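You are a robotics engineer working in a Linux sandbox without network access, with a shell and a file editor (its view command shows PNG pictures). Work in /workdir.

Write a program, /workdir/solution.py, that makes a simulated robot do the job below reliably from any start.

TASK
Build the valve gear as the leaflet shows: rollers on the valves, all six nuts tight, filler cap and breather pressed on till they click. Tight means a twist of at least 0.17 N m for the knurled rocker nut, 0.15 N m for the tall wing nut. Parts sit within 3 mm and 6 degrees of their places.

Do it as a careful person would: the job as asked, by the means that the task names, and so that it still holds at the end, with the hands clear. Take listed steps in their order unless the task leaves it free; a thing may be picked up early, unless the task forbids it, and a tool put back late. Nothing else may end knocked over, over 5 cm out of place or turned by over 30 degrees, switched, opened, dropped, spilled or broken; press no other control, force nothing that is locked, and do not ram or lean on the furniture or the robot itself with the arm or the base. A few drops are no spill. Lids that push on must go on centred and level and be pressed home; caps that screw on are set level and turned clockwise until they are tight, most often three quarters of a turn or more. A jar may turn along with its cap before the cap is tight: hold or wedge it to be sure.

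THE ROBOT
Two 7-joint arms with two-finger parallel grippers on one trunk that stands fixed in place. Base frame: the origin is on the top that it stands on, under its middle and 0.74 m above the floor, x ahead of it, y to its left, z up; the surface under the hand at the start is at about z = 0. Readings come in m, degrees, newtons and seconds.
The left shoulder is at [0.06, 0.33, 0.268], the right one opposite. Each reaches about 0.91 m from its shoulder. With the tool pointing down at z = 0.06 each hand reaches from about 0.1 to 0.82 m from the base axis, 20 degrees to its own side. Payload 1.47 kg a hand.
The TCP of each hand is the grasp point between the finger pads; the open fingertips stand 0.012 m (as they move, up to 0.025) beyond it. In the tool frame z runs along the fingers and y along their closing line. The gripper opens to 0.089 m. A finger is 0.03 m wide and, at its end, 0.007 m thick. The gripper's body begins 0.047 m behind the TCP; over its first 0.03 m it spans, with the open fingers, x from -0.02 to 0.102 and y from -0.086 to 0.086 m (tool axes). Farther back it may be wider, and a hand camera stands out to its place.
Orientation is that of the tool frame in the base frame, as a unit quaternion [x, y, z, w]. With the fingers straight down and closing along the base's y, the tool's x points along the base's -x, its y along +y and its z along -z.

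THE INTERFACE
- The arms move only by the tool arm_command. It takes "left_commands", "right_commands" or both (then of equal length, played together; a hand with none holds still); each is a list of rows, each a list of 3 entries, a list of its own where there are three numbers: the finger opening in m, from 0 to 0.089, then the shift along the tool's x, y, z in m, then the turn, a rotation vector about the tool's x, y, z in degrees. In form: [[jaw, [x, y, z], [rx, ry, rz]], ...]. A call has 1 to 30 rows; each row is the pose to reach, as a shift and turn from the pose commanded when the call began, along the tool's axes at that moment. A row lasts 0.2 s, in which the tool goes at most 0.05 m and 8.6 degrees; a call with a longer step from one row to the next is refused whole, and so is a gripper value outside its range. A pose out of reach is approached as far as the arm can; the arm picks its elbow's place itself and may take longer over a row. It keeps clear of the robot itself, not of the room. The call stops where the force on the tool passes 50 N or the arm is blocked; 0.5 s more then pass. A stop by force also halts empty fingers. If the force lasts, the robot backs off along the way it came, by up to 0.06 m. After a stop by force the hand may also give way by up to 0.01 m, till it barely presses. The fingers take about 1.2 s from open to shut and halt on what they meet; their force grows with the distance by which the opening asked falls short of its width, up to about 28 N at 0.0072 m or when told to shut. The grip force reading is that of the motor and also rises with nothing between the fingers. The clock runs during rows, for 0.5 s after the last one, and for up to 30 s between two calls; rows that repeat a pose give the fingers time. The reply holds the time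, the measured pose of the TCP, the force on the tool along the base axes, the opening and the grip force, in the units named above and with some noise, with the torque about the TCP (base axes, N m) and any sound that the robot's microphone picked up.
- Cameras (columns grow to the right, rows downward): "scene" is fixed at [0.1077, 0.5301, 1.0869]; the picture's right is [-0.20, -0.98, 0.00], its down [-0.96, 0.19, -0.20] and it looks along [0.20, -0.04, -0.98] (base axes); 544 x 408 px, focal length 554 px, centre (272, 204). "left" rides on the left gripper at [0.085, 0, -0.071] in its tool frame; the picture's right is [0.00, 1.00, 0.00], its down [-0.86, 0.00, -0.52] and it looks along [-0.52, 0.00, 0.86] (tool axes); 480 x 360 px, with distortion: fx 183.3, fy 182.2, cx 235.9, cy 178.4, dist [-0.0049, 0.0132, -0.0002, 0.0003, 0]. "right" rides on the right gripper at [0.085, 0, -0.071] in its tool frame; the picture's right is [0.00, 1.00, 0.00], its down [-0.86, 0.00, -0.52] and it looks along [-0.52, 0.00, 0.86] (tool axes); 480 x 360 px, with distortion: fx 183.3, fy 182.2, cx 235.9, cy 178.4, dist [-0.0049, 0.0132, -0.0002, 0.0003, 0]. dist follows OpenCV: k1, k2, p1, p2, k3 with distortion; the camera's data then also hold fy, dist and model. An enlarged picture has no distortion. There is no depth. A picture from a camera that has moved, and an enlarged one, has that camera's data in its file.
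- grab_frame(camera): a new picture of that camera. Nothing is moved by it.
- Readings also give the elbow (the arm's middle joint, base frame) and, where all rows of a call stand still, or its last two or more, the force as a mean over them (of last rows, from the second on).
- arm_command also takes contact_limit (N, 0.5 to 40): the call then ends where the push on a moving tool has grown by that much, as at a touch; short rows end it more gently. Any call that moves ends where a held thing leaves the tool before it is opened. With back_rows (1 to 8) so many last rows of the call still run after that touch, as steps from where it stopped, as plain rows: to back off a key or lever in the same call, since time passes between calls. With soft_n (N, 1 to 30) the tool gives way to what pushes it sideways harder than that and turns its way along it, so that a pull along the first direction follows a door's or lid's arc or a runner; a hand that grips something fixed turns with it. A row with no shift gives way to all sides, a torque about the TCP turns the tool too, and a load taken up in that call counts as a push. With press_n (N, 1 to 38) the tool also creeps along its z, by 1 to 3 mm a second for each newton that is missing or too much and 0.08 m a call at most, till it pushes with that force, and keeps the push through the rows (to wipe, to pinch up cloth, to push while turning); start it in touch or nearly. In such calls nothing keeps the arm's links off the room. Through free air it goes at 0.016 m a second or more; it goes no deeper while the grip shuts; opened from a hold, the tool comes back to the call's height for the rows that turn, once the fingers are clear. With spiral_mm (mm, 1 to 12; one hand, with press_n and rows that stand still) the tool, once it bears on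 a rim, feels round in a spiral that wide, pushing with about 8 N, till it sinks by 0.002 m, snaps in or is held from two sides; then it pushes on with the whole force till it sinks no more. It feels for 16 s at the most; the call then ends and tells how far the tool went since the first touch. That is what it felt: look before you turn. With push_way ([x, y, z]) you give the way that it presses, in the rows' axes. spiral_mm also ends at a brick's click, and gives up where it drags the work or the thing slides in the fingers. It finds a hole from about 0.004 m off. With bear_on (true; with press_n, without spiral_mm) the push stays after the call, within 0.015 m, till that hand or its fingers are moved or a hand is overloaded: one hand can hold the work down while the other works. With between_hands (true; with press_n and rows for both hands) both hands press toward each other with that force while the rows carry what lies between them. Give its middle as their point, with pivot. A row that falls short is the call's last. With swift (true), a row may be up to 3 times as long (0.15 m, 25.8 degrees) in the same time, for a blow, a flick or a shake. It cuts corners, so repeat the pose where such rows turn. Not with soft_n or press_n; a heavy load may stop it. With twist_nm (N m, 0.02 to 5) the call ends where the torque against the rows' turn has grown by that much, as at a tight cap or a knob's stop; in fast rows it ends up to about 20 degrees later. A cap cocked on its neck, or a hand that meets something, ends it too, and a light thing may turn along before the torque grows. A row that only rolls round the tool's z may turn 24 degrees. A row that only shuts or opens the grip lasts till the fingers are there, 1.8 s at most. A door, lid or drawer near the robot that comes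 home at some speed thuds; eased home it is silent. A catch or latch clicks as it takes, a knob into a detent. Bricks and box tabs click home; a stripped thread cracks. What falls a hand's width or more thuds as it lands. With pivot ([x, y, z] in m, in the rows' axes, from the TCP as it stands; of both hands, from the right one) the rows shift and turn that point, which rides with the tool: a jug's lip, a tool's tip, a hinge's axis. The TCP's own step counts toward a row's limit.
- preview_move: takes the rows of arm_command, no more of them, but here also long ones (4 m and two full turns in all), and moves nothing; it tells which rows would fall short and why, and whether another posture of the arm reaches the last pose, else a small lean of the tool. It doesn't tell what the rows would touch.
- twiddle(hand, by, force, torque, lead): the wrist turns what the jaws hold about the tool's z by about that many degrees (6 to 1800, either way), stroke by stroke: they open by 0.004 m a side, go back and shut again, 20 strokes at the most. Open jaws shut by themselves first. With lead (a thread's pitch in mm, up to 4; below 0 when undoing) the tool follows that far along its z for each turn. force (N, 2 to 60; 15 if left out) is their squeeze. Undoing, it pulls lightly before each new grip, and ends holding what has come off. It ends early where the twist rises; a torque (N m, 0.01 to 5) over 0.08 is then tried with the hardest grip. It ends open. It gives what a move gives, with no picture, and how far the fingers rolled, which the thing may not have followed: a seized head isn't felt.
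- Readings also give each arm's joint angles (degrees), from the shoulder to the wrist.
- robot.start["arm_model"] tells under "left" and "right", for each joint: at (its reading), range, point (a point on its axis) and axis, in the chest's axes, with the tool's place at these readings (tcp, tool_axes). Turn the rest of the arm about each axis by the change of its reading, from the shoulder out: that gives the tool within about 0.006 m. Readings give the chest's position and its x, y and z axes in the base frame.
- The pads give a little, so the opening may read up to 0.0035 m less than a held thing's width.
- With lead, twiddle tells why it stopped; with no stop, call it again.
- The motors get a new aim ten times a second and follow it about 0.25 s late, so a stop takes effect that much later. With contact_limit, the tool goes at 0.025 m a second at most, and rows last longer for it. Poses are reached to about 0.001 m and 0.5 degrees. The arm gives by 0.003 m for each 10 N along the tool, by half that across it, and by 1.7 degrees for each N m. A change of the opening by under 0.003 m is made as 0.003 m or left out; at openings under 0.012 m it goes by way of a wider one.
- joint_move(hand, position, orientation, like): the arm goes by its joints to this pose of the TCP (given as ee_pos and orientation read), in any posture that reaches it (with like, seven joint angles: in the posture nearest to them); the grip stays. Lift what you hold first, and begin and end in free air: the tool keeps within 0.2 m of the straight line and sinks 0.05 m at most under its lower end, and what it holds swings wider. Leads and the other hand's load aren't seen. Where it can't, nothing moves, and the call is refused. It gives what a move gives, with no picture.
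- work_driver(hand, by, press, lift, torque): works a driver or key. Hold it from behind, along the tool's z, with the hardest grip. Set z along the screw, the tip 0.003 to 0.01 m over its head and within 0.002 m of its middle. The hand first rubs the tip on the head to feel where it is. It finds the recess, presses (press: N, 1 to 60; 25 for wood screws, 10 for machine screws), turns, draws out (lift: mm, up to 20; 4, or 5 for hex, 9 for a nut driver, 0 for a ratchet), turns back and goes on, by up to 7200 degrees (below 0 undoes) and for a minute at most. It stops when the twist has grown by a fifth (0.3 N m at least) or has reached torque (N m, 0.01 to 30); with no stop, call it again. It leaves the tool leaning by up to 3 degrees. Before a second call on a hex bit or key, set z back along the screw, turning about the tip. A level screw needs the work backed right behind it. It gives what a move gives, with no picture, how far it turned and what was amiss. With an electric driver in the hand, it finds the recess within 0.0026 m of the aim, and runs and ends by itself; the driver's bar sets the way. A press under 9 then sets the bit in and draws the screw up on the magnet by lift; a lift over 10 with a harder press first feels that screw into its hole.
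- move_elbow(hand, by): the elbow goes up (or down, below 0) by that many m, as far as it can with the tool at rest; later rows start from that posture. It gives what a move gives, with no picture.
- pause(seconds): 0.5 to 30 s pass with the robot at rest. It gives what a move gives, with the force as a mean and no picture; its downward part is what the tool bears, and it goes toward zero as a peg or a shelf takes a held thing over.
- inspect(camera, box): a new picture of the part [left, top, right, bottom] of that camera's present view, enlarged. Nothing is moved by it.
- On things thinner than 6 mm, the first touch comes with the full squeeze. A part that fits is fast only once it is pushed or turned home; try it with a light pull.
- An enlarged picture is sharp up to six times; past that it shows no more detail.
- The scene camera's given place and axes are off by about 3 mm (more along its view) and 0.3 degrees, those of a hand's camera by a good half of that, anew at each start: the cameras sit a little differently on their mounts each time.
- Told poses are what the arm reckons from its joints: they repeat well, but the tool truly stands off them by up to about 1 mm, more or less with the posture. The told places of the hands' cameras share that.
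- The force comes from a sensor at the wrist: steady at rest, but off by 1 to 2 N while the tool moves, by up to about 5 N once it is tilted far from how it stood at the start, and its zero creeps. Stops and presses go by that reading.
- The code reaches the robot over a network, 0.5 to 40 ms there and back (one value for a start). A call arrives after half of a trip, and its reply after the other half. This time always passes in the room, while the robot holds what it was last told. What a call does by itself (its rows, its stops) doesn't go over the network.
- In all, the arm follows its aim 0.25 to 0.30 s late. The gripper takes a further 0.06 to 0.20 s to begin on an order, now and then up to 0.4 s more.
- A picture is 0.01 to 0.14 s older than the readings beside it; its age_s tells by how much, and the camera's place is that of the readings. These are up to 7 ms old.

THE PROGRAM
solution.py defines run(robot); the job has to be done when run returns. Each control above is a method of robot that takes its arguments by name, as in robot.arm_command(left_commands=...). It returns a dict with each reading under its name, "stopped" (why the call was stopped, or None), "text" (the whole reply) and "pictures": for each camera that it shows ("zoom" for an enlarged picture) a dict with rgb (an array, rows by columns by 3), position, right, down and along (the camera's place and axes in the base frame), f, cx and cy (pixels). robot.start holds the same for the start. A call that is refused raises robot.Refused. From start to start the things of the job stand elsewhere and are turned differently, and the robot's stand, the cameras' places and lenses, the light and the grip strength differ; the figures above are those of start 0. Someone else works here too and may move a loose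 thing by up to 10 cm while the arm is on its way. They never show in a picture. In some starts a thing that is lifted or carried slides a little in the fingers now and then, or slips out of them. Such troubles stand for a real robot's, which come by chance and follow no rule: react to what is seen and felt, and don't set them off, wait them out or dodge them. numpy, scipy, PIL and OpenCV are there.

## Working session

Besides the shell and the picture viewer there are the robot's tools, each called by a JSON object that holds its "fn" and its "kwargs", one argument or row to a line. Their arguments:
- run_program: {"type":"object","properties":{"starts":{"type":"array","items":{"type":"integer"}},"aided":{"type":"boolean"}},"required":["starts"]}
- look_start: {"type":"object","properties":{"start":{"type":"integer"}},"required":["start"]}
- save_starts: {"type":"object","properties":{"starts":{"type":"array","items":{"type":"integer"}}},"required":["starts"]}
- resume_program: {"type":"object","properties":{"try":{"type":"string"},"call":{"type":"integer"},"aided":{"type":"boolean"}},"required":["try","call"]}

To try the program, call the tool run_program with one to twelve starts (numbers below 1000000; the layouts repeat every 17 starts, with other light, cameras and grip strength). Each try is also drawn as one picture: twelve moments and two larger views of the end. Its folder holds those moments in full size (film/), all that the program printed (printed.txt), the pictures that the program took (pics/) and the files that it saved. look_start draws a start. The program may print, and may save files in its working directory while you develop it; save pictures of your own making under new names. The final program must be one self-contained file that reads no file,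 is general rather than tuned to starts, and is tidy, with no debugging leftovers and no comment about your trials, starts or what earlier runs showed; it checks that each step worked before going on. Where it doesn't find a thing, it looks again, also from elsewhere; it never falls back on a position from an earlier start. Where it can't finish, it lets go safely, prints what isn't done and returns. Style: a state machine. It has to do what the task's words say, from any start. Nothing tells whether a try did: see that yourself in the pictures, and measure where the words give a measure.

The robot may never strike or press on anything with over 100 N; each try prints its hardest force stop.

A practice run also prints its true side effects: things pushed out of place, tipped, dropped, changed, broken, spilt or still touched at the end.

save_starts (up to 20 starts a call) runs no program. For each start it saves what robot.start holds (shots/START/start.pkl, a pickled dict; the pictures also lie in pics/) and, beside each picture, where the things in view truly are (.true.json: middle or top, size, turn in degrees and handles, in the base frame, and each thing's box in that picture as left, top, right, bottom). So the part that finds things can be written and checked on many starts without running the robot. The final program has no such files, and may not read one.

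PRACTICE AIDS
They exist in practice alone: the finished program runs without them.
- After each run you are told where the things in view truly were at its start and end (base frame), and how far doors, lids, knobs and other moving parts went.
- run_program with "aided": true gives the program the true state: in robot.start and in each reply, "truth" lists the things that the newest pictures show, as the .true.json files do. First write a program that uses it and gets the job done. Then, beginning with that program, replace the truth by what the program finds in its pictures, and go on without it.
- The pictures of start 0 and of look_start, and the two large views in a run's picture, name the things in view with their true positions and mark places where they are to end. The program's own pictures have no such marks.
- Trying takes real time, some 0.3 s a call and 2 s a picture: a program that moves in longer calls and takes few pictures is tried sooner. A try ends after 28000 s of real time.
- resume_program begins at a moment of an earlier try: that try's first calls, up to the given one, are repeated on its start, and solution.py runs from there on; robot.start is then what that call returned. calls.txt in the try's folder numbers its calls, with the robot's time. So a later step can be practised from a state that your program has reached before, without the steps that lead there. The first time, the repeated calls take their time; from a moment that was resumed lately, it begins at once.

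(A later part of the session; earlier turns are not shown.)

```bash
cd /workdir; cat dev/src/60_plan.py dev/src/45_bench.py
```

```text
# ---------------------------------------------------------------- choosing how to take a part and put it down

STEEPEST = 58  # how far the tool may lean
MARGINS = ((6, 3, 0.0), (4, 1, 0.4), (2, 0, 1.0))  # the gaps (mm) inside and outside the open fingers, and their cost
OFFSETS = np.array([0, -4, 4, -8, 8, -12, 12, -18, 18, -27, 27, -34, 34]) * MM  # along a grip, from its middle
PITCHES = np.array([tool_down(0, pitch) for pitch in np.arange(0, 360, 11.25)])


@dataclass
class Stance:
    """A pose of the tool at a part, the opening with which the fingers come or go, and how awkward it all is.
    For taking a part: also the tool's pose in the part's frame, the width there, and whether it suits the seat."""
    T: np.ndarray
    opening: float
    cost: float
    G: np.ndarray = None
    width: float = 0.0
    to_seat: bool = False


def lean_of(tools):
    return np.degrees(np.arccos(np.clip(-tools[..., 2, 2], -1, 1)))


def lifted(tools, heights):
    """Tool poses raised at right angles to their closing lines, so that what is between the pads stays there."""
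    up = unit(Z - tools[..., 2:3, 1] * tools[..., :3, 1])
    tools = tools.copy()
    tools[..., :3, 3] += up * np.expand_dims(heights / up[..., 2], -1)
    return tools


def corners(shape, T):
    low, high = shape.cloud.min(0), shape.cloud.max(0)
    return carry(T, list(itertools.product(*zip(low, high))))


def likenesses(kind, T):
    """All poses in which a part stands as it does at T."""
    return [centred(kind.shape, T @ twin @ turned, carry(T, kind.shape.centre))
            for twin in (UPRIGHT, *kind.twins) for turned in (ALL_ROUND if kind.is_round else [UPRIGHT])]


def tidied(kind, T):
    """The same pose with the part's z as high as its twins allow and, if it is round, its y level."""
    T = max((centred(kind.shape, T @ twin, carry(T, kind.shape.centre)) for twin in (UPRIGHT, *kind.twins)),
            key=lambda twin: round(twin[2, 2], 3))
    return T @ turn(Z, np.degrees(np.arctan2(-T[2, 1], -T[2, 0]))) if kind.is_round and abs(T[2, 2]) < 0.999 else T


def nearest_likeness(kind, target, T):
    """The pose, of those in which a part stands as at target, to which it turns least from T."""
    twins = [centred(kind.shape, target @ twin, carry(target, kind.shape.centre)) for twin in (UPRIGHT, *kind.twins)]
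    if kind.is_round:
        twins = [pose(twin[:3, 3], swung(T[:3, 2], twin[:3, 2])[:3, :3] @ T[:3, :3]) for twin in twins]
    return min(twins, key=lambda twin: span(spin_of(twin @ inverse(T))))


def lies_on(upper, lower):
    """Whether lifting the lower part would lift the upper one."""
    cloud = carry(upper.T, upper.shape.cloud)
    return any(lower.shape.solids.at(shift(z=z) @ lower.T).distance(cloud).min() < -2 * MM for z in (0.006, 0.014, 0.03))


@lru_cache(maxsize=None)
def faces(shape, grip, way):
    """Points between the two faces that a grip pinches, and points at which the part is wider than that."""
    frame = pose(np.array(grip.middle) * MM) @ grip.ways[way]
    grid, across = carry(frame, box_of_shifts((50, 0, 50), 1)), frame[:3, 1] * MM
    within, beyond = ([shape.solids.distance(grid + side * (grip.width / 2 + more) * across) < 0 for side in (-1, 1)]
                      for more in (-0.15, 1.3))
    return grid[within[0] & within[1]], np.vstack([grid[beyond[0] | beyond[1]][::3], 10 * Z + 10])


def bite(tools, points, width):
    """For each tool pose, how far inside the pads' outline the innermost of the points lies."""
    x, z = (tools[:, :3, k] @ points.T - (tools[:, :3, k] * tools[:, :3, 3]).sum(1)[:, None] for k in (0, 2))
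    return np.minimum(0.015 - np.abs(x), fingertip(width) - z).max(1)


def grasps(part, grip, way, skew, relief):
    """Yields, for each margin, the tool poses at which the pads pinch a part one way, as deep as the things round it
    allow; the same in the frame of the part, which shutting turns by skew; their costs; and the opening."""
    frame, width = part.T @ pose(np.array(grip.middle) * MM) @ grip.ways[way], grip.width * MM
    tools = frame @ PITCHES @ shift(z=grip.depth * MM - fingertip(width))
    tools = tools[lean_of(tools) < STEEPEST]
    along = min(frame[:3, 0], frame[:3, 2], key=lambda axis: abs(axis[2]))
    pitch = np.degrees(np.arccos(np.minimum(1, np.abs(tools[:, :3, 2] @ frame[:3, :3]).max(1))))
    prior = (grip.cost + np.abs(OFFSETS)[:, None] / 0.015 + lean_of(tools) / 50 + pitch / 80 + abs(skew) / 12).ravel()
    pivots = frame[:3, 3] + np.outer(OFFSETS, along)
    turns = np.repeat([pose(pivot) @ turn(Z, skew) @ pose(-pivot) for pivot in pivots], len(tools), 0)
    nominal = np.concatenate([pose(offset * along) @ tools for offset in OFFSETS])
    pinched, wider = (carry(part.T, points) for points in faces(part.shape, grip, way))
    i = np.nonzero(bite(nominal, pinched, width) > 2 * MM)[0]
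    for clearance, leeway, cost in MARGINS:
        opening = min(round(grip.width + 2 * clearance + 0.6 * abs(skew)), 88)
        points = gripper_points(opening, round(grip.width))
        rise = np.maximum(0, relief.rise(turns[i] @ nominal[i], points, leeway) + 0.8 * MM)
        tools = lifted(nominal[i], rise)
        depth, turned = bite(tools, pinched, width), turns[i] @ tools
        inmost = ((corners(part.shape, part.T) - tools[:, None, :3, 3]) @ tools[:, :3, 2:3]).min((1, 2))
        fine = (depth > 2 * MM) & (bite(tools, wider, width) < -MM) & (inmost > -0.04)
        for height in (0.0, 0.006, 0.015):
            fine[fine] = relief.rise(lifted(turned[fine], height), points, leeway) < 0
        costs = prior[i] + cost + rise / 0.02 + 6 * np.maximum(0, 1 - depth / 0.007) ** 2
        if fine.any():
            yield turned[fine], inverse(part.T) @ tools[fine], costs[fine], opening * MM


def settlings(part, G, width):
    """The ways to let a part go over the bench, squarely or askew, for each tool pose G in the part's frame:
    their costs, the directions in the part's frame that then point up, and the heights of its centre."""
    shape, back, angles = part.shape, -G[:, :3, 2], np.radians(np.arange(0, 85, 12))[:, None]
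    own = shape.solids.hulls().reshape(-1, 3) - shape.centre
    hand = carry_all(G, gripper(round(width / MM) + 12, round(width / MM)).hulls().reshape(-1, 3)) - shape.centre
    found, urge = [], 5 * (1 + part.moves)
    for rest, twin in itertools.product([UPRIGHT] + part.kind.rests, (UPRIGHT, *part.kind.twins)):
        up = np.tile((rest @ twin)[2, :3], (len(G), 1))
        up = unit(back * (1, 1, 0) + 1e-6 * X) if part.kind.is_round and abs(rest[2, 2]) < 0.5 else up
        aside = unit(back - (back * up).sum(1)[:, None] * up + 1e-6 * np.roll(up, 1, 1))
        ups = np.cos(angles) * up[:, None] + np.sin(angles) * aside[:, None]
        height, lean = -(ups @ own.T).min(2), np.degrees(np.arccos(np.clip((ups * back[:, None]).sum(2), -1, 1)))
        drop = np.maximum(0, 1.5 * MM - (ups @ hand.transpose(0, 2, 1)).min(2) - height)
        weight = height + 0.25 * height[:, :1] * np.cos(angles.T)  # how high its weight is, to be on the safe side
        may_topple = np.cumsum(np.diff(weight, append=0) < 0, 1) * angles.T > 0
        cost = (urge * (tilt_of(rest) / 90 + 3 * may_topple) + (np.degrees(angles.T) / 24) ** 2 + drop / 0.003
                + np.abs(height - height[:, :1]) / 0.008 + lean / 100 + 100 * (lean > STEEPEST + 8))
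        found.append((cost, ups, height + drop))
    return [np.concatenate(arrays, 1) for arrays in zip(*found)]


def suits_seat(kind, grip, G):
    """Which tool poses in a part's frame leave the tool upright enough to fit the part; a fastener needs it square."""
    lean = np.min([lean_of(twin @ G) for twin in (UPRIGHT, *kind.twins)], 0)
    is_square = (lean < 1) & (np.linalg.norm(G[:, :2, 3], axis=1) < MM)
    return (grip.cost < 1) & (lean < kind.slant if kind.slant else is_square)


def easiest(arm, stances, path_of):
    """The stances that the arm can take along a path of poses, the least awkward first."""
    if not stances:
        return []
    postures, strains = arm.chain.postures([path_of(s.T) for s in stances], arm.q)
    for s, cost in zip(stances, 0.7 * strains + effort(arm.q, postures)):
        s.cost += cost
    return sorted((s for s, strain in zip(stances, strains) if strain < HARD), key=lambda s: s.cost)


def options(arm, part, relief, to_seat):
    """For each way that the tool can point, the best stances for taking a part to its seat and to a free spot."""
    kind, best = part.kind, {}
    ways = [(grip, k) for grip in kind.grips for k, way in enumerate(grip.ways) if abs(part.T[2] @ way[:, 1]) < 0.5]
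    skews = [0] if kind.is_round and abs(part.T[2, 2]) > 0.7 else [0, -15, 15, -30, 30]
    for (grip, way), skew in itertools.product(ways, skews):
        for tools, G, costs, opening in grasps(part, grip, way, skew, relief):
            costs += 2 * np.maximum(0, 1 - arm.chain.off_foot(tools) / 0.02) ** 2
            for failed in part.failed_grasps:
                costs += 2 * np.maximum(0, 1 - np.linalg.norm((tools - failed)[:, :3, :3], axis=(1, 2)) / 0.6)
            routes = {True: costs + 100 * ~(suits_seat(kind, grip, G) & (to_seat and not skew)),
                      False: costs + 3 + settlings(part, G, grip.width * MM)[0].min(1)}
            for (direct, costs), i in itertools.product(routes.items(), range(len(tools))):
                key = (grip, direct, *np.round(tools[i, :3, :3], 2).ravel())
                if costs[i] < (best[key].cost if key in best else 100):
                    best[key] = Stance(tools[i], opening, costs[i], G[i], grip.width * MM, direct)
    return sorted(best.values(), key=lambda s: s.cost)


def at_part(arm, part, seat):
    """The best stance for taking a part: straight to its seat, if one is given, or else to a free spot; or None."""
    relief = Relief(arm.bench.solids(part))
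    waiting, ready, previews = options(arm, part, relief, seat is not None), [], 0
    while (waiting or ready) and previews < 40:
        if waiting and (not ready or waiting[0].cost + 0.7 < ready[0].cost):
            ready = sorted(ready + easiest(arm, waiting[:32], lambda T: [lifted(T, 0.045), T]), key=lambda s: s.cost)
            waiting = waiting[32:]
            continue
        found = ready.pop(0)
        if not found.to_seat or at_seat(arm, part.kind, seat, found.G, found.width, relief):
            previews += 1
            if arm.reaches(found.T, found.opening):
                return found
    return None


def seat_path(kind, tool):
    """The poses that fitting takes the tool through: over the work, down, and round if it has to screw."""
    return [shift(z=0.07) @ tool, tool] + [tool @ turn(Z, a) for a in (60, 120, 180) if kind.torque]


def at_seat(arm, kind, seat, G, width, relief):
    """The best stance for fitting a part that is held at G (the tool's pose in the part's frame), or None."""
    tools, stances = shift(z=kind.fall) @ np.array(likenesses(kind, seat)) @ G, {}
    for clearance, cost in ((2, 0.5), (4, 0.0)):
        opening = round(width / MM) + 2 * clearance
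        rise = relief.rise(tools, gripper_points(opening, round(width / MM)), kind.leeway)
        for i in np.nonzero((rise < MM) & (lean_of(tools) < kind.slant + 4))[0]:
            stances[i] = Stance(tools[i], opening * MM, cost)
    return next(iter(easiest(arm, list(stances.values()), lambda T: seat_path(kind, T))), None)


def free_spots(bench, part):
    """A few places on the bare bench, near a part, with as much room round them as it and the hand need."""
    spots = carry(bench.station, box_of_shifts((200, 280, 0), 20)) * (1, 1, 0)
    solids = bench.solids(part)
    room = np.min([solids.distance(spots + height * Z) for height in (0.003, 0.06)], 0) - part.shape.reach
    reach = np.linalg.norm(spots - bench.feet[0], axis=1)
    cost = np.linalg.norm(spots - part.centre, axis=1) + 6 * np.maximum(0, 0.06 - room) + 4 * np.maximum(0, 0.26 - reach)
    chosen = []
    for i in np.argsort(cost):
        if len(chosen) < 5 and all(span(spots[i], spot) > 0.06 for spot in chosen):
            chosen.append(spots[i])
    return chosen


def at_rest(arm):
    """The best stance for letting the part in the fingers go over a free spot, as near to upright as may be; or None."""
    part, G, width = arm.load, inverse(arm.hold), round(arm.held_width / MM)
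    relief, spots = Relief(arm.bench.solids(part)), free_spots(arm.bench, part)
    (costs,), (ups,), (heights,) = settlings(part, G[None], arm.held_width)
    points = np.hstack([gripper_points(width + 12, width), columns(carry(arm.hold, part.shape.cloud[::3]))])
    for k in np.argsort(costs)[:20]:
        tools = np.reshape([centred(part.shape, turned @ swung(ups[k], Z), spot + (heights[k] + MM) * Z) @ G
                            for spot in spots for turned in ALL_ROUND[::2]], (-1, 4, 4))
        is_free = relief.rise(tools, points, 8) < 0
        stances = [Stance(tools[i], (width + 12) * MM, 0.3 * (i // 12)) for i in np.nonzero(is_free)[0]]
        for found in easiest(arm, stances, lambda T: [shift(z=0.06) @ T, T]):
            return found
    return None


# ---------------------------------------------------------------- what is known to be on the bench

@dataclass(eq=False)
class Part:
    kind: Kind
    T: np.ndarray
    clarity: float = 1.5  # how plainly it last showed
    measured: bool = False
    fitted: bool = False
    setbacks: int = 0
    moves: int = 0  # how often it was laid down on the way to its seat
    failed_grasps: list = field(default_factory=list)

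    @property
    def shape(self):
        return self.kind.shape

    @property
    def centre(self):
        return carry(self.T, self.shape.centre)

    @property
    def is_sure(self):
        return self.clarity > 1


class Bench:
    """The station's pose, the parts found so far and the robot's own fixed pieces."""

    def __init__(self, feet):
        self.feet, self.station, self.parts = feet, None, []
        self.mirages = []  # places at which a close look showed nothing
        base = [drum(0, 0, 126, (0, 12), "steel"), drum(0, 0, 96, (12, 300), "steel"),
                block((-108, -40), (-30, 30), (0, 45), "steel")]
        self.robot = Shape([drum(0, 0, 90, (0, 110), "steel")]
                           + [moved(pose(foot), solid) for foot in feet for solid in base], step=6)

    def bodies(self, *but):
        """The shapes and poses of all things but some parts or fixed shapes."""
        fixed = [(shape, self.station) for shape in (HEAD, HOLDER, TRAY, RACK, LEAFLET)
                 if self.station is not None and shape not in but]
        return [(self.robot, pose())] + fixed + [(p.shape, p.T) for p in self.parts if p not in but]

    def solids(self, *but):
        return sum((shape.solids.at(T) for shape, T in self.bodies(*but)), Solids.of([]))

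    def loose(self, kind=None):
        return [part for part in self.parts if not part.fitted and kind in (None, part.kind)]

    def neighbours(self, part, within):
        """The loose parts that come so near to a part, the nearest first."""
        solids = part.shape.solids.at(part.T)
        gaps = {other: solids.distance(carry(other.T, other.shape.cloud[::5])).min() for other in self.loose()}
        return sorted((other for other in gaps if other is not part and gaps[other] < within), key=gaps.get)

    def unsure(self):
        return [part for part in self.parts if not part.is_sure]

    def surplus(self, kind):
        return sum(part.kind is kind and part.is_sure for part in self.parts) - len(kind.seats)

    def missing(self):
        return [kind for kind in LEAFLET_ORDER if self.surplus(kind) < 0]

    def note(self, part):
        """Takes a part into the list, in place of less plain guesses at the same thing; tells whether it did."""
        rivals = [other for other in self.loose() if span(other.centre[:2], part.centre[:2]) < (
            0.012 if other.is_sure and part.is_sure else 0.025)]
        if (part.clarity < 0.6 or any(other.is_sure or other.clarity > part.clarity for other in rivals)
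                or not part.is_sure and any(span(place[:2], part.centre[:2]) < 0.02 for place in self.mirages)):
            return False
        self.parts = [other for other in self.parts if other not in rivals] + [part]
        return True

    def covers(self, points):
        """Which points lie on this station's share of the bench."""
        x, y, _ = carry(inverse(self.station), points).T
        return ((x > -0.33) & (x < np.where(y < 0.22, 0.245, 0.32)) & (y > -0.33) & (y < 0.4)
                & (self.robot.solids.distance(points) > 0.004))

    def floor(self, point):
        """The height of the bench, or of the plate on it, under a point."""
        plates = Solids.of([HEAD.list[0], HEAD.list[2], HOLDER.list[0], *TRAY.list[:5], *RACK.list[:3]]).at(self.station)
        under = (np.abs(plates.local(point[None]))[:, 0, :2] < plates.half[:, :2]).all(1)
        return max((plates.frames[:, 2, 3] + plates.half[:, 2])[under], default=0.0)

    def levelled(self, shape, T):
        """The pose nearest to T in which the shape lies squarely on the floor under it."""
        up = max(np.vstack([T[:3, :3].T, -T[:3, :3].T]), key=lambda axis: axis[2])
        T = centred(shape, swung(up, Z) @ pose(axes=T[:3, :3]), carry(T, shape.centre))
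        return shift(z=self.floor(carry(T, shape.centre)) - carry(T, shape.cloud)[:, 2].min()) @ T

    def resting(self, shape, turned, picture, pixel):
        """The pose of a shape, turned so, whose centre a pixel shows if it lies on the floor."""
        height = carry(turned, shape.centre)[2] - carry(turned, shape.cloud)[:, 2].min()
        floor = self.floor(picture.on_level(pixel, height + 0.01))
        return centred(shape, turned, picture.on_level(pixel, height + floor * (floor < 0.03)))

    def obstacles(self, *but):
        return Obstacles([carry(T, shape.cloud) for shape, T in self.bodies(*but)])


class Obstacles:
    """Points on the surfaces of things, to measure gaps against."""

    def __init__(self, clouds):
        self.clouds = [(cloud, cloud.min(0), cloud.max(0)) for cloud in clouds]

    def gap(self, solids, most=0.02):
        """The gap between the solids and the nearest thing, the bench top included, up to most."""
        extent = (np.abs(solids.frames[:, :3, :3]) * solids.half[:, None]).sum(2)
        low, high = solids.frames[:, :3, 3] - extent, solids.frames[:, :3, 3] + extent
        gap = min(most, low[:, 2].min())
        for cloud, cloud_low, cloud_high in self.clouds:
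            close = ((low - most < cloud_high) & (high + most > cloud_low)).all(1)
            if close.any():
                inside = ((cloud > low[close].min(0) - most) & (cloud < high[close].max(0) + most)).all(1)
                if inside.any():
                    gap = min(gap, solids[close].distances(cloud[inside]).min())
        return gap


class Relief:
    """The bench as seen from above: the height of the highest thing on each square millimetre."""
    CORNER = np.array([-0.4, -0.7, 0])

    def __init__(self, solids):
        self.heights, self.grown = np.zeros((1800, 1300), np.float32), {}
        for hull in sorted(solids.hulls(), key=lambda hull: hull[:, 2].max()):
            pixels = np.round((hull - self.CORNER)[:, :2] / MM).astype(np.int32)
            cv2.fillConvexPoly(self.heights, cv2.convexHull(pixels), float(hull[:, 2].max()))

    def rise(self, tools, points, leeway):
        """How far each tool pose has to rise for its points to be above all things, grown by leeway (mm)."""
        if leeway not in self.grown:
            disc = cv2.getStructuringElement(cv2.MORPH_ELLIPSE, (2 * abs(leeway) + 1,) * 2)
            self.grown[leeway] = (cv2.dilate if leeway > 0 else cv2.erode)(self.heights, disc)
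        rows, rises = (pose(-self.CORNER) @ tools).astype(np.float32), [np.zeros(0)]
        for i in range(0, len(rows), 200):
            x, y, z = (rows[i:i + 200, k] @ points for k in range(3))
            rises.append((cv2.remap(self.grown[leeway], x / MM, y / MM, cv2.INTER_NEAREST) - z).max(1))
        return np.concatenate(rises)
```

```bash
cd /workdir; cat dev/src/30_tables.py; sed -n 1,110p runs/024_start55/log.txt | cut -c1-220
```

```text
# ---------------------------------------------------------------- the things of the job (millimetres)
# A part's frame has its origin in the middle of its underside and z up as it is fitted.
# The station's frame is the head's: on the bench under its middle, the pushrods towards +x.

VALVES = (-60, -20, 20, 60)
END_STUDS = (-96, 96)
NUT_PITCH, WING_PITCH = 1.25 * MM, 1.0 * MM

ROD = Shape([drum(0, 0, 7.8, (0, 69), "steel")])
GUIDE = Shape([slab(0, 0, 16, 58, (0, 10), "cream", 4.2)],
              [(0, y, z, 9, side) for y in (-20, 20) for z, side in ((0, -1), (10, 1))])
ROCKER = Shape([block((-21, 30.5), (-7.5, 7.5), (6.2, 16), "gold", 2.5),
                *(block((-9.5, 9.5), (s * 7.5, s * 10.2), (0, 16), "gold") for s in (-1, 1)),
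                *(block((-29.5, -21), (s * 4.5, s * 7.5), (6.8, 15.3), "gold") for s in (-1, 1)),
                moved(shift(-25 * MM, 0, 11 * MM) @ turn(X, 90), drum(0, 0, 10, (-4.3, 4.3), "steel")),
                drum(25, 0, 8.2, (16, 19), "black")],
               [(0, 0, 16, 8.6, 1), (0, 0, 6.2, 8.6, -1)])
NUT = Shape([drum(0, 0, 22, (4, 14.8), "black"), drum(0, 0, 13.5, (0, 4), "black")],
            [(0, 0, 14.8, 9.3, 1), (0, 0, 0, 9, -1)], 1.2)
GASKET = Shape([*(block((s * 38.8, s * 47), (-76, 76), (0, 4), "cork") for s in (-1, 1)),
                *(block((-47, 47), (s * 76, s * 106), (0, 4), "cork") for s in (-1, 1))],
               [(0, y, z, 7, side) for y in END_STUDS for z, side in ((0, -1), (4, 1))], 2.5)
COVER = Shape([*(block((-47, 47), (s * 76.3, s * 106), (0, 4.4), "red") for s in (-1, 1)),
               *(block((s * 39.5, s * 47), (-76.3, 76.3), (0, 4.4), "red") for s in (-1, 1)),
               slab(0, 0, 84, 158, (5, 62), "clear"),
               *(block((s * 38, s * 43), (-79.8, 79.8), (59, 61.3), "red") for s in (-1, 1)),
               *(block((-38, 38), (s * 74.5, s * 79.8), (59, 61.3), "red") for s in (-1, 1)),
               drum(0, 0, 27.6, (63, 84.3), "red"),
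               drum(0, -52, 19.7, (62, 64), "red"), drum(0, -52, 11.6, (64, 74.2), "red")],
              [(0, y, 4.4, 7, 1) for y in END_STUDS] + [(0, 0, 84.3, 20, 1)], 2.5)
WING_NUT = Shape([drum(0, 0, 14, (0, 22.5), "steel"), drum(0, 0, 9.8, (22.5, 65), "steel"),
                  slab(0, 0, 37.5, 7.7, (65, 77), "steel", 2.5)])
CAP = Shape([drum(0, 0, 37.4, (0, 15.5), "yellow")], [(0, 0, 0, 28, -1)])
BREATHER = Shape([drum(0, 0, 18.2, (0, 12), "black"), drum(0, 0, 27, (12, 28.4), "blue"),
                  drum(0, 0, 28.4, (28.4, 30.4), "steel"), drum(0, 0, 23.8, (32, 32.5), "steel")])

HEAD = Shape([slab(0, 0, 125, 233, (0, 5.5), "dark", 6), slab(0, 0, 96, 214, (5.5, 42.5), "dark", 8),
              slab(0, 0, 96, 214, (42.5, 50), "cream", 8),
              *(slab(0, y, 14.7, 14.7, (50, 83.8), "steel") for y in VALVES),
              *(drum(0, y, 8, (83.8, 106), "steel") for y in VALVES),
              *(drum(-25, y, 19.3, (50, 77), "blue") for y in VALVES),
              *(drum(-25, y, 21, (77, 79), "black") for y in VALVES),
              *(drum(-25, y, 6.5, (79, 83.2), "steel") for y in VALVES),
              *(drum(0, y, 5.6, (50, 74.3), "steel") for y in END_STUDS)],
             [(25, y, 50, 8.4, 1) for y in VALVES], 2.5)
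HOLDER = Shape([slab(0, -222, 124, 156, (0, 22), "dark", 4)], step=3)
TRAY = Shape([slab(5.5, 221.7, 139, 155.5, (0, 4), "dark", 4),
              *(slab(37.2, 222 + y, 53.7, 14.2, (4, 13.7), "cream") for y in VALVES),
              *(drum(37.2, 222 + y, 6.2, (13.7, 21), "steel") for y in VALVES),
              *(drum(-34, 222 + y, 6.2, (4, 11), "steel") for y in VALVES)], step=2.5)
RACK = Shape([slab(160.2, 185, 107.5, 223.5, (0, 4), "dark", 4),
              *(slab(160.2, 186 + y, 104.5, 10.5, (4, 11.5), "cream") for y in (-86, 86)),
              *(drum(160.2, 186 + y, 5.2, (4, 18), "steel") for y in END_STUDS)], step=2.5)
STATION = Shape(HEAD.list + HOLDER.list + TRAY.list, step=4)
LEAFLET = Shape([moved(shift(0.245, 0, 0) @ turn(Y, 25), block((0, 6), (-210, 210), heights, "cream"))
                 for heights in ((0, 30), (30, 60), (60, 110), (110, 190), (190, 310))], step=10)


@dataclass(eq=False)
class Grip:
    """Where the pads can pinch a part (mm): the middle of the closing line, the width there, the turns that take y
    to that line, and how far the fingertips may reach past it. A grip that costs 1 only serves to move the part."""
    middle: tuple
    width: float
    ways: list
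    depth: float
    cost: float = 0.0


@dataclass(eq=False)
class Kind:
    """A kind of part and how it is fitted."""
    name: str
    shape: Shape
    tint: str
    seats: list  # where such parts are fitted, in the station's frame
    entry: float  # how high above its seat it meets the rim of its hole or the tip of its stud
    grips: list
    rests: list  # the ways it can lie
    leans: tuple  # by how many degrees it may lean on something
    twins: tuple = ()  # turns that leave it as it was
    is_round: bool = False
    homes: list = field(default_factory=list)  # where such parts stand ready, if they have a stand
    slant: float = 0.0  # how far the tool may lean from the part's axis while fitting it
    fall: float = 0.0  # how far above its seat the fingers have to let go
    leeway: int = 0  # the gap (mm) that the open fingers keep from other things at the seat
    plain: float = 0.5  # the share of its edges that show when it is there
    fastening: str = ""
    torque: float = 0.0

    @property
    def is_small(self):
        return self.shape.reach < 0.05


def places(x, ys, z):
    return [shift(x * MM, y * MM, z * MM) for y in ys]


UPRIGHT, ON_SIDE, OTHER_SIDE, OVERTURNED = (turn(X, a) for a in (0, 90, -90, 180))
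HALF_TURN = turn(Z, 180)
ANY_WAY, EITHER_WAY = [UPRIGHT, ON_SIDE, OVERTURNED], (HALF_TURN, OVERTURNED, HALF_TURN @ OVERTURNED)
ALL_ROUND = [turn(Z, a) for a in range(0, 360, 15)]
ACROSS_X, ACROSS_Y, ACROSS_Z = ALL_ROUND[6::12], ALL_ROUND[::12], [ON_SIDE, OTHER_SIDE]

RODS = Kind("pushrod", ROD, "steel", places(25, VALVES, 14.5), 0.0355,
            [Grip((0, 0, z), 7.8, ALL_ROUND, 7) for z in (62, 7)], [ON_SIDE], (10,), (OVERTURNED,), True,
            homes=places(36, (-281, -241, -201, -161), 4.5), slant=57, plain=0.35)
GUIDES = Kind("pushrod guide", GUIDE, "cream", places(25, (-40, 40), 50), 0.034,
              [Grip((0, 0, 5), 58, ACROSS_Y, 3), Grip((0, 0, 5), 16, ACROSS_X, 3, 0.5),
               Grip((0, 0, 5), 10, ACROSS_Z, 6, 1)], [UPRIGHT, turn(Y, 90)], (18,), EITHER_WAY, slant=23)
ROCKERS = Kind("rocker", ROCKER, "gold", places(0, VALVES, 77.8), 0.0232,
               [Grip((0, 0, 10), 20.4, ACROSS_Y, 6), Grip((0.5, 0, 11), 60, ACROSS_X, 7, 1),
                Grip((0, 0, 11), 15, ACROSS_Y, 7, 1), Grip((0, 0, 8), 16, ACROSS_Z, 7, 1)],
               ANY_WAY + [OTHER_SIDE], (18,), slant=34)
NUTS = Kind("knurled nut", NUT, "black", places(0, VALVES, 94), 0.013,
            [Grip((0, 0, 9.5), 22, ALL_ROUND, 3.5), Grip((0, 0, 7.4), 14.8, ACROSS_Z, 7, 1)],
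            ANY_WAY, (20, 40), is_round=True, fastening="twiddle", torque=0.17)
GASKETS = Kind("gasket", GASKET, "cork", places(0, [0], 50), 0.025,
               [Grip((x, 0, 2), 8.2, ACROSS_X, 3) for x in (-42.9, 42.9)], [UPRIGHT], (5,), EITHER_WAY,
               slant=5, fall=0.013, leeway=-2)
COVERS = Kind("cover", COVER, "red", places(0, [0], 54), 0.021,
              [Grip((0, 0, 76), 27.6, ALL_ROUND, 8)], [UPRIGHT], (5,), slant=12, plain=0.4)
WING_NUTS = Kind("wing nut", WING_NUT, "steel", places(0, END_STUDS, 58.4), 0.0166,
                 [Grip((0, 0, 73), 7.7, ACROSS_Y, 7), Grip((0, 0, 40), 9.8, ALL_ROUND, 7, 1),
                  Grip((0, 0, 14), 14, ALL_ROUND, 7, 1)], [ON_SIDE], (10,), (HALF_TURN,),
                 homes=places(-36, (-276, -166), 22), plain=0.35, fastening="strokes", torque=0.15)
BREATHERS = Kind("breather", BREATHER, "cream", places(0, [-52], 118.4), 0.011,
                 [Grip((0, 0, 23), 27, ALL_ROUND, 8), Grip((0, 0, 16.25), 32.5, ACROSS_Z, 7, 1)],
                 ANY_WAY, (15, 30), is_round=True, fastening="press")
CAPS = Kind("filler cap", CAP, "yellow", places(0, [0], 129.4), 0.01,
            [Grip((0, 0, 8.5), 37.4, ALL_ROUND, 5), Grip((0, 0, 7.75), 15.5, ACROSS_Z, 9, 1)],
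            ANY_WAY, (15,), is_round=True, fastening="press")
LEAFLET_ORDER = (RODS, GUIDES, ROCKERS, NUTS, GASKETS, COVERS, WING_NUTS, BREATHERS, CAPS)


# ---------------------------------------------------------------- the gripper (tool frame)

CAMERA = pose((0.085, 0, -0.071), spin(Y * -31.2) @ spin(Z * 90))
WIDEST = 0.089


def fingertip(opening):
    """How far the fingertips stand beyond the TCP."""
    return np.sqrt(0.055 ** 2 - (opening / 2 - 0.009) ** 2) - 0.03


def strut(a, b, width, thickness):
    """A link of the gripper between two points (y, z)."""
    (ya, za), (yb, zb) = a, b
    lean = np.degrees(np.arctan2(ya - yb, zb - za))
    return moved(shift(0, ya * MM, za * MM) @ turn(X, lean),
                 slab(0, 0, width, thickness, (-4, span(a, b) + 4), "black"))


@lru_cache(maxsize=None)
def gripper(opening_mm, shut_to_mm=None):
    """The gripper's solids; with shut_to_mm, all that its fingers sweep while they shut that far."""
    half, inner = opening_mm / 2, (opening_mm if shut_to_mm is None else shut_to_mm) / 2
    tip = fingertip(2 * inner * MM) / MM
    solids = [block((-24, 35), (-54, 54), (-150, -46), "steel"), block((-58, -24), (-35, 35), (-150, -78), "black"),
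              drum(0, 0, 90, (-290, -150), "steel"), block((66, 103), (-20, 20), (-112, -54), "clear"),
              block((35, 70), (-20, 20), (-150, -95), "clear")]
    for s in (-1, 1):
        solids += [block((-15, 15), (s * inner, s * (half + 7)), (tip - 38, tip), "black"),
                   block((-8, 8), (s * (half + 7), s * (half + 13.5)), (tip - 45, tip - 10), "black"),
                   strut((s * (half + 8), tip - 44), (s * (half + 44), tip - 68), 22, 16),
                   strut((s * (half + 8), tip - 44), (s * 20, -68), 26, 12)]
    return Solids.of(solids)


@lru_cache(maxsize=None)
def gripper_points(opening_mm, shut_to_mm):
    """Points (as columns) all over the gripper as it shuts, closest together on the fingers."""
    solids, points = gripper(opening_mm, shut_to_mm), []
    for frame, half in zip(solids.frames, solids.half):
        behind = max(0.0, -frame[2, 3] - 0.01)
        half = half + min(0.1 * behind, 2 * MM)
        ranges = [np.linspace(-h, h, 2 + int(2 * h / (4 * MM + 0.05 * behind))) for h in half]
        grid = np.stack(np.meshgrid(*ranges), -1).reshape(-1, 3)
        points.append(carry(frame, grid[(np.abs(grid) == half).any(1)]))
    points = np.vstack(points)
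    return columns(points[solids.distance(points) < 8 * MM])
0 cpu0 GET_READY 20 
  swing (384.1,75.4,365.9) yaw 180.0 tilt 0.0v [  47.    9.    5.   83.   -1.   88. -128.] -> (250.0,-600.0,360.0) yaw 150.0 tilt 0.0v [-55. -28.   0. 122.   0.  86. 155.] 1
station <(237.6,442.8,0.2) yaw 0.2 tilt 0.1 m6760 e0.54 t0.84>
   recognised [8] 262 cover <(412.4,253.9,1.6) yaw 1.8 tilt 1.0 m893 e0.44 t0.82> cover:893
   recognised [8] 248 gasket <(390.0,577.4,6.6) yaw 169.8 tilt 3.2 m1483 e0.79 t0.97> asket:1483
   recognised [8] 248 gasket <(255.1,102.5,1.9) yaw 23.1 tilt 3.4 m233 e0.09 t0.83> asket:233
  head view 11 (238.2,443.1,2.7) yaw 0.1 tilt 0.1
  head view 13 (239.0,445.3,0.8) yaw 0.1 tilt 0.3
  head view 16 (241.6,442.9,1.8) yaw 0.1 tilt 0.2
  head view 18 (239.2,441.6,1.5) yaw 0.2 tilt 0.2
calibrated (239.5,443.1,0.1) yaw 0.1 tilt 0.1 [-0.6  0.6  2.4]
33 cpu8 SEARCH 20 
   recognised [22] 93 pushrod guide <(27.3,803.2,9.3) yaw 99.6 tilt 19.1 m123 e0.23 t1.00> guide:123 ather:63 ocker:82
   recognised [23] 70 rocker <(111.7,698.3,-1.5) yaw 164.0 tilt 5.7 m276 e0.82 t0.97> guide:-22 ocker:276 d nut:3 ather:-67 r cap:83
   recognised [24] 71 rocker <(190.6,762.2,-1.2) yaw 176.7 tilt 0.4 m297 e0.74 t0.96> guide:-21 ocker:297 d nut:27 ather:-11 r cap:96
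   recognised [26] 33 knurled nut <(50.6,594.3,4.8) yaw -6.4 tilt 6.8 m109 e0.77 t0.92> guide:-98 ocker:-68 d nut:109 ather:30 r cap:-71
   recognised [27] 71 rocker <(68.0,502.5,-1.6) yaw -161.1 tilt 0.7 m315 e0.74 t0.96> guide:-48 ocker:315 d nut:-20 ather:-72 r cap:77
   recognised [28] 32 knurled nut <(318.7,725.3,15.2) yaw 90.5 tilt 87.0v m102 e0.60 t0.92> d nut:102 ather:92 guide:60
   recognised [32] 66 pushrod guide <(360.0,441.3,-0.4) yaw 154.4 tilt 2.3 m257 e0.95 t0.95> guide:257 ocker:95 d nut:-14 ather:-22 r cap:-13
   recognised [33] 49 breather <(313.6,377.4,2.7) yaw 0.8 tilt 0.4 m241 e0.88 t0.95> guide:5 ocker:23 d nut:1 ather:241 r cap:-46
   recognised [34] 97 rocker <(413.9,417.1,0.4) yaw -19.9 tilt 11.8 m283 e0.75 t0.80> guide:161 ocker:283 d nut:-28 ather:-8 r cap:-18
   recognised [35] 27 knurled nut <(304.8,444.3,3.9) yaw -5.3 tilt 4.4 m88 e0.71 t0.77> d nut:88
   recognised [37] 38 pushrod guide <(438.1,420.5,-1.4) yaw 153.1 tilt 1.4 m190 e0.89 t0.81> guide:190 ocker:73 d nut:-19 ather:-12 r cap:-61
   recognised [41] 63 filler cap <(230.2,229.5,21.8) yaw 0.2 tilt 0.1 m208 e0.73 t0.94> guide:-84 ocker:34 d nut:24 ather:10 r cap:208
   recognised [44] 30 knurled nut <(127.6,401.0,3.4) yaw -0.2 tilt 6.4 m85 e0.73 t0.74> guide:-27 d nut:85 ather:5 r cap:-66
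   recognised [45] 27 knurled nut <(298.3,290.6,26.5) yaw -86.3 tilt 43.1 m20 e0.19 t0.82> d nut:20
  swing (201.6,442.1,242.7) yaw -87.5 tilt 21.9v [ 20. -57. -41. 145. -22. 104. -91.] -> (74.4,193.5,258.7) yaw -86.4 tilt 12.1v [ 44. -72.  10. 157.  19. 103. -37.] 1
  swing (74.9,194.0,258.4) yaw -86.1 tilt 12.0v [ 43. -73.  10. 157.  19. 104. -37.] -> (441.2,835.8,255.1) yaw -41.1 tilt 12.0v [ -57.   35.   -1.   64.   12.   83. -100.] 1
   recognised [69] 27 knurled nut <(186.9,551.3,21.4) yaw -9.4 tilt 19.4v m28 e0.41 t0.53> d nut:28
101 cpu40 IDENTIFY 20 
known: cover [413, 253, 44] 1.10; asket [390, 577, 9] 1.58; ocker [112, 698, 8] 1.64; ocker [190, 762, 8] 1.47; d nut [50, 594, 12] 1.54; ocker [68, 502, 8] 1.49; d nut [326, 725, 15] 1.19; guide [360, 441, 5] 1.89; athe
101 cpu40 CHOOSE 20 
101 cpu40 MEASURE 20 pushrod
  swing (152.2,603.3,254.7) yaw -41.1 tilt 11.8v [ -99.  -34.   16.  141.   18.   80. -132.] -> (254.2,177.5,178.3) yaw -41.2 tilt 6.1v [ 12. -43.  24. 154.  14.  73. -17.] 1
  examined pushrod [74, 76] <(276.5,160.7,3.9) yaw 1.2 tilt 0.4 m100 e0.68 t0.84> from (276.1,162.1,4.3) yaw 0.1 tilt 0.1
109 cpu40 PLAN 20 pushrod
  plan seat (276.6,160.2,83.7) yaw -28.8 tilt 0.4v G (0.0,0.0,79.8) yaw -30.0 tilt 0.0v w 0.0078 open 0.02 0.1
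109 cpu42 PICK 20 pushrod
  pre-grasp 80 <(276.3,159.9,3.9) yaw 1.3 tilt 0.4 m37 e0.60 t0.69> [-0.3 -0.8 -0.1]
  gripped 0.0076 [-0.2 -0.2 -0.4] [ 0.1  0.4 -0.1]
TROUBLE PICK the pushrod did not come up
121 cpu42 RECOVER 20 pushrod
  holding 0.0  (276.4,159.2,108.6) yaw -28.7 tilt 0.5v
124 cpu42 SEARCH 20 pushrod
  swing (261.2,125.4,247.5) yaw -72.7 tilt 24.5v [ 16. -28.  37. 135.  -3.  84. -27.] -> (40.5,594.3,247.4) yaw -116.7 tilt 24.8v [-109.  -52.   -4.  158.   23.   69.  122.] 1
   recognised [98] 27 knurled nut <(175.9,449.2,16.5) yaw 54.7 tilt 89.9v m19 e0.56 t0.34> d nut:19
   recognised [99] 27 knurled nut <(353.0,521.0,13.8) yaw 178.8 tilt 84.6 m48 e0.38 t1.00> d nut:48
  swing (19.7,533.8,253.1) yaw -119.0 tilt 16.6v [-111.  -42.    0.  147.    8.   90.  130.] -> (429.2,76.9,246.7) yaw -73.0 tilt 24.7v [ 41.   6.   3. 107. -20.  83. -25.] 1
  swing (429.3,76.7,246.5) yaw -72.9 tilt 24.5v [ 38.   6.   7. 107. -20.  83. -25.] -> (-59.6,226.8,236.8) yaw -77.4 tilt 24.3v [136. -60.  22. 157.  -3.  92.  71.] 1
  swing (-60.1,226.2,236.8) yaw -77.3 tilt 24.3v [133. -61.  24. 158.  -1.  92.  68.] -> (402.1,536.4,242.6) yaw -33.5 tilt 26.5v [-30.   8.   2. 104.  -6.  94. -57.] 1
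   recognised [124] 27 knurled nut <(366.7,458.2,-1.0) yaw -0.1 tilt 24.2 m-43 e0.21 t0.03> d nut:-43
172 cpu48 IDENTIFY 20 pushrod
known: cover [413, 253, 44] 1.10; asket [390, 577, 9] 1.58; ocker [112, 698, 8] 1.64; ocker [190, 762, 8] 1.47; d nut [50, 594, 12] 1.54; ocker [68, 502, 8] 1.49; d nut [326, 725, 15] 1.19; guide [360, 441, 5] 1.89; athe
  swing (141.0,492.3,117.8) yaw -18.7 tilt 16.8v [-61. -38.  -9. 167.  -0.  67. -86.] -> (172.2,509.7,117.2) yaw -111.4 tilt 18.0v [-107.  -54.   26.  159.   33.   88.  150.] 1
  examined knurled nut [129, 134] <(185.2,436.1,18.3) yaw 105.0 tilt 79.8 m22 e0.43 t0.48> from (175.9,449.2,16.5) yaw 144.7 tilt 89.9v
   recognised [129, 134] 50 pushrod guide <(180.3,430.2,-1.6) yaw -5.1 tilt 88.8 m247 e0.97 t0.88> guide:247 shrod:225 ocker:106 ather:98
  third view 137 <(180.3,430.4,-1.7) yaw -1.7 tilt 88.5 m327 e0.78 t0.74>
194 cpu57 IDENTIFY 20 pushrod
known: cover [413, 253, 44] 1.10; asket [390, 577, 9] 1.58; ocker [112, 698, 8] 1.64; ocker [190, 762, 8] 1.47; d nut [50, 594, 12] 1.54; ocker [68, 502, 8] 1.49; d nut [326, 725, 15] 1.19; guide [360, 441, 5] 1.89; athe
  swing (383.3,553.0,128.2) yaw -159.2 tilt 8.2v [-108.  -20.   69.  142.   36.   49.  136.] -> (436.1,521.1,100.9) yaw 151.3 tilt 24.8v [-26.  13.   1. 105.  -3.  88. 130.] 1
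  examined knurled nut [139, 143] <(356.5,533.1,-2.1) yaw -5.0 tilt 50.9 m91 e0.32 t0.97> from (353.0,521.0,13.8) yaw 90.5 tilt 84.6
   recognised [139, 143] 50 pushrod guide <(376.5,538.5,3.5) yaw 41.9 tilt 81.4 m152 e0.56 t0.88> ocker:56 shrod:143 ather:134 d nut:80 guide:152
  third view 146 <(377.5,536.8,2.8) yaw -108.2 tilt 89.3v m145 e0.86 t1.00>
217 cpu70 IDENTIFY 20 pushrod
known: cover [413, 253, 44] 1.10; asket [390, 577, 9] 1.58; ocker [112, 698, 8] 1.64; ocker [190, 762, 8] 1.47; d nut [50, 594, 12] 1.54; ocker [68, 502, 8] 1.49; d nut [326, 725, 15] 1.19; guide [360, 441, 5] 1.89; athe
  examined pushrod guide [148, 150] <(437.0,421.0,-0.9) yaw 153.4 tilt 0.2 m400 e0.92 t0.82> from (438.1,420.5,-1.4) yaw 153.1 tilt 1.4
223 cpu72 IDENTIFY 20 pushrod
known: cover [413, 253, 44] 1.10; asket [390, 577, 9] 1.58; ocker [112, 698, 8] 1.64; ocker [190, 762, 8] 1.47; d nut [50, 594, 12] 1.54; ocker [68, 502, 8] 1.49; d nut [326, 725, 15] 1.19; guide [360, 441, 5] 1.89; athe
  examined pushrod guide [152, 155] <(359.6,441.6,-0.1) yaw 154.4 tilt 0.1 m526 e0.92 t0.85> from (360.0,441.3,-0.4) yaw 154.4 tilt 2.3
229 cpu74 IDENTIFY 20 pushrod
known: cover [413, 253, 44] 1.10; asket [390, 577, 9] 1.58; ocker [112, 698, 8] 1.64; ocker [190, 762, 8] 1.47; d nut [50, 594, 12] 1.54; ocker [68, 502, 8] 1.49; d nut [326, 725, 15] 1.19; ather [314, 377, 19] 1.76; ock
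229 cpu74 SEARCH 20 pushrod
   recognised [158] 27 knurled nut <(421.1,400.2,2.7) yaw 2.1 tilt 25.4 m-12 e0.41 t0.05> d nut:-12
   recognised [161] 27 knurled nut <(347.7,450.0,12.9) yaw 106.8 tilt 82.0v m20 e0.54 t0.75> d nut:20
   recognised [162] 27 knurled nut <(458.6,499.7,10.6) yaw 123.3 tilt 87.7 m25 e0.59 t0.98> d nut:25
  swing (-7.8,696.4,243.6) yaw 147.6 tilt 26.4v [-56. -30. -52. 135.   4.  64.  45.] -> (139.5,179.0,255.0) yaw 147.6 tilt 12.0v [  56.  -54.   -1.  152.    4.   93. -157.] 1
260 cpu80 IDENTIFY 20 pushrod
known: cover [413, 253, 44] 1.10; asket [390, 577, 9] 1.58; ocker [112, 698, 8] 1.64; ocker [190, 762, 8] 1.47; d nut [50, 594, 12] 1.54; ocker [68, 502, 8] 1.49; d nut [326, 725, 15] 1.19; ather [314, 377, 19] 1.76; ock
  examined knurled nut [179, 181] <(465.4,509.4,-1.6) yaw 91.0 tilt 83.1v m-66 e0.27 t0.00> from (458.6,499.7,10.6) yaw 32.8 tilt 87.7
   recognised [179, 181] 50 pushrod <(484.9,531.2,6.0) yaw 0.9 tilt 90.0v m172 e0.92 t1.00> d nut:99 ocker:59 shrod:172 ather:62
  third view 184 <(486.0,461.5,5.9) yaw 112.8 tilt 89.9 m263 e0.83 t1.00>
280 cpu91 IDENTIFY 20 pushrod
known: cover [413, 253, 44] 1.10; asket [390, 577, 9] 1.58; ocker [112, 698, 8] 1.64; ocker [190, 762, 8] 1.47; d nut [50, 594, 12] 1.54; ocker [68, 502, 8] 1.49; d nut [326, 725, 15] 1.19; ather [314, 377, 19] 1.76; ock
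280 cpu91 CHOOSE 20 pushrod
280 cpu91 MEASURE 20 pushrod
280 cpu91 PLAN 20 pushrod
TROUBLE PLAN no grasp reaches the pushrod
280 cpu92 RECOVER 20 pushrod
284 cpu92 CHOOSE 20 pushrod
284 cpu92 MEASURE 20 pushrod
  examined pushrod [187, 189] <(276.3,200.5,2.8) yaw 27.3 tilt 0.2 m80 e0.64 t0.95> from (276.0,202.1,4.3) yaw 0.1 tilt 0.1
290 cpu92 PLAN 20 pushrod
  plan seat (276.5,200.7,82.6) yaw 72.3 tilt 0.2v G (0.0,-0.0,79.8) yaw 45.0 tilt 0.0v w 0.0078 open 0.02 0.3
290 cpu93 PICK 20 pushrod
  pre-grasp 192 <(276.7,201.0,3.1) yaw 27.3 tilt 0.2 m61 e0.72 t0.93> [0.4 0.5 0.2]
  gripped 0.0076 [-0.2 -0.1 -0.4] [ 0.2  0.  -0.1]
  true [-0.3 -1.3  0.9] yaw -27 tilt 0/0.2
  hold 200 <(277.3,200.8,58.5) yaw 27.3 tilt 0.3 m60 e0.63 t0.70> [-0.3  0.2  0.1] [ 0.1 -0.   0. ] <(281.1,215.5,54.1) yaw 25.9 tilt 23.7 m87 e0.66 t0.76> [14.8 -0.6  4.5] [ 0.9 23.8 -1. ]
302 cpu94 FIT 20 pushrod
  true [-1.1 -0.2 -0.5] yaw -24 tilt 0/0.3
  hold 205 <(264.1,383.1,55.0) yaw -59.7 tilt 0.4 m68 e0.60 t0.89> [-0.8  0.5 -0.1] [-0.1 -0.2 -0. ] <(275.3,380.1,48.7) yaw -61.2 tilt 17.5 m83 e0.55 t0.94> [10.7  0.6  6.3] [-0.1 17.7  0.2]
  head <(240.3,442.5,0.1) yaw 0.1 tilt 0.2 m1775 e0.58 t0.82> [ 0.8 -0.6 -0. ] error 1.3
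  lowered 0 to 0.3 [-0.2  0.1  0.6] [-0.03, -0.02, 0.01] stopped in row 23 (left hand): the force on the tool changed by as much as was asked; the commanded pose now lies on the row's line, as far along as the tool got
317 cpu94 FASTEN 20 pushrod
320 cpu94 CHECK 20 pushrod
  check [210] <(264.9,382.7,14.5) yaw -59.4 tilt 0.5 m39 e0.58 t0.97> [ 0.2 -0.4 -0. ] 0.4 [ 0.3 -0.1 -0. ] yaw -24 tilt 0/0.1
320 cpu94 CHOOSE 19 
320 cpu94 MEASURE 19 pushrod
  examined pushrod [212, 214] <(276.3,240.0,4.0) yaw 3.1 tilt 0.1 m105 e0.69 t0.86> from (275.9,242.1,4.4) yaw 0.1 tilt 0.1
  examined filler cap [216, 219] <(229.2,230.3,20.1) yaw 14.3 tilt 0.0 m383 e0.69 t1.00> from (230.2,229.5,21.8) yaw 0.2 tilt 0.1
```

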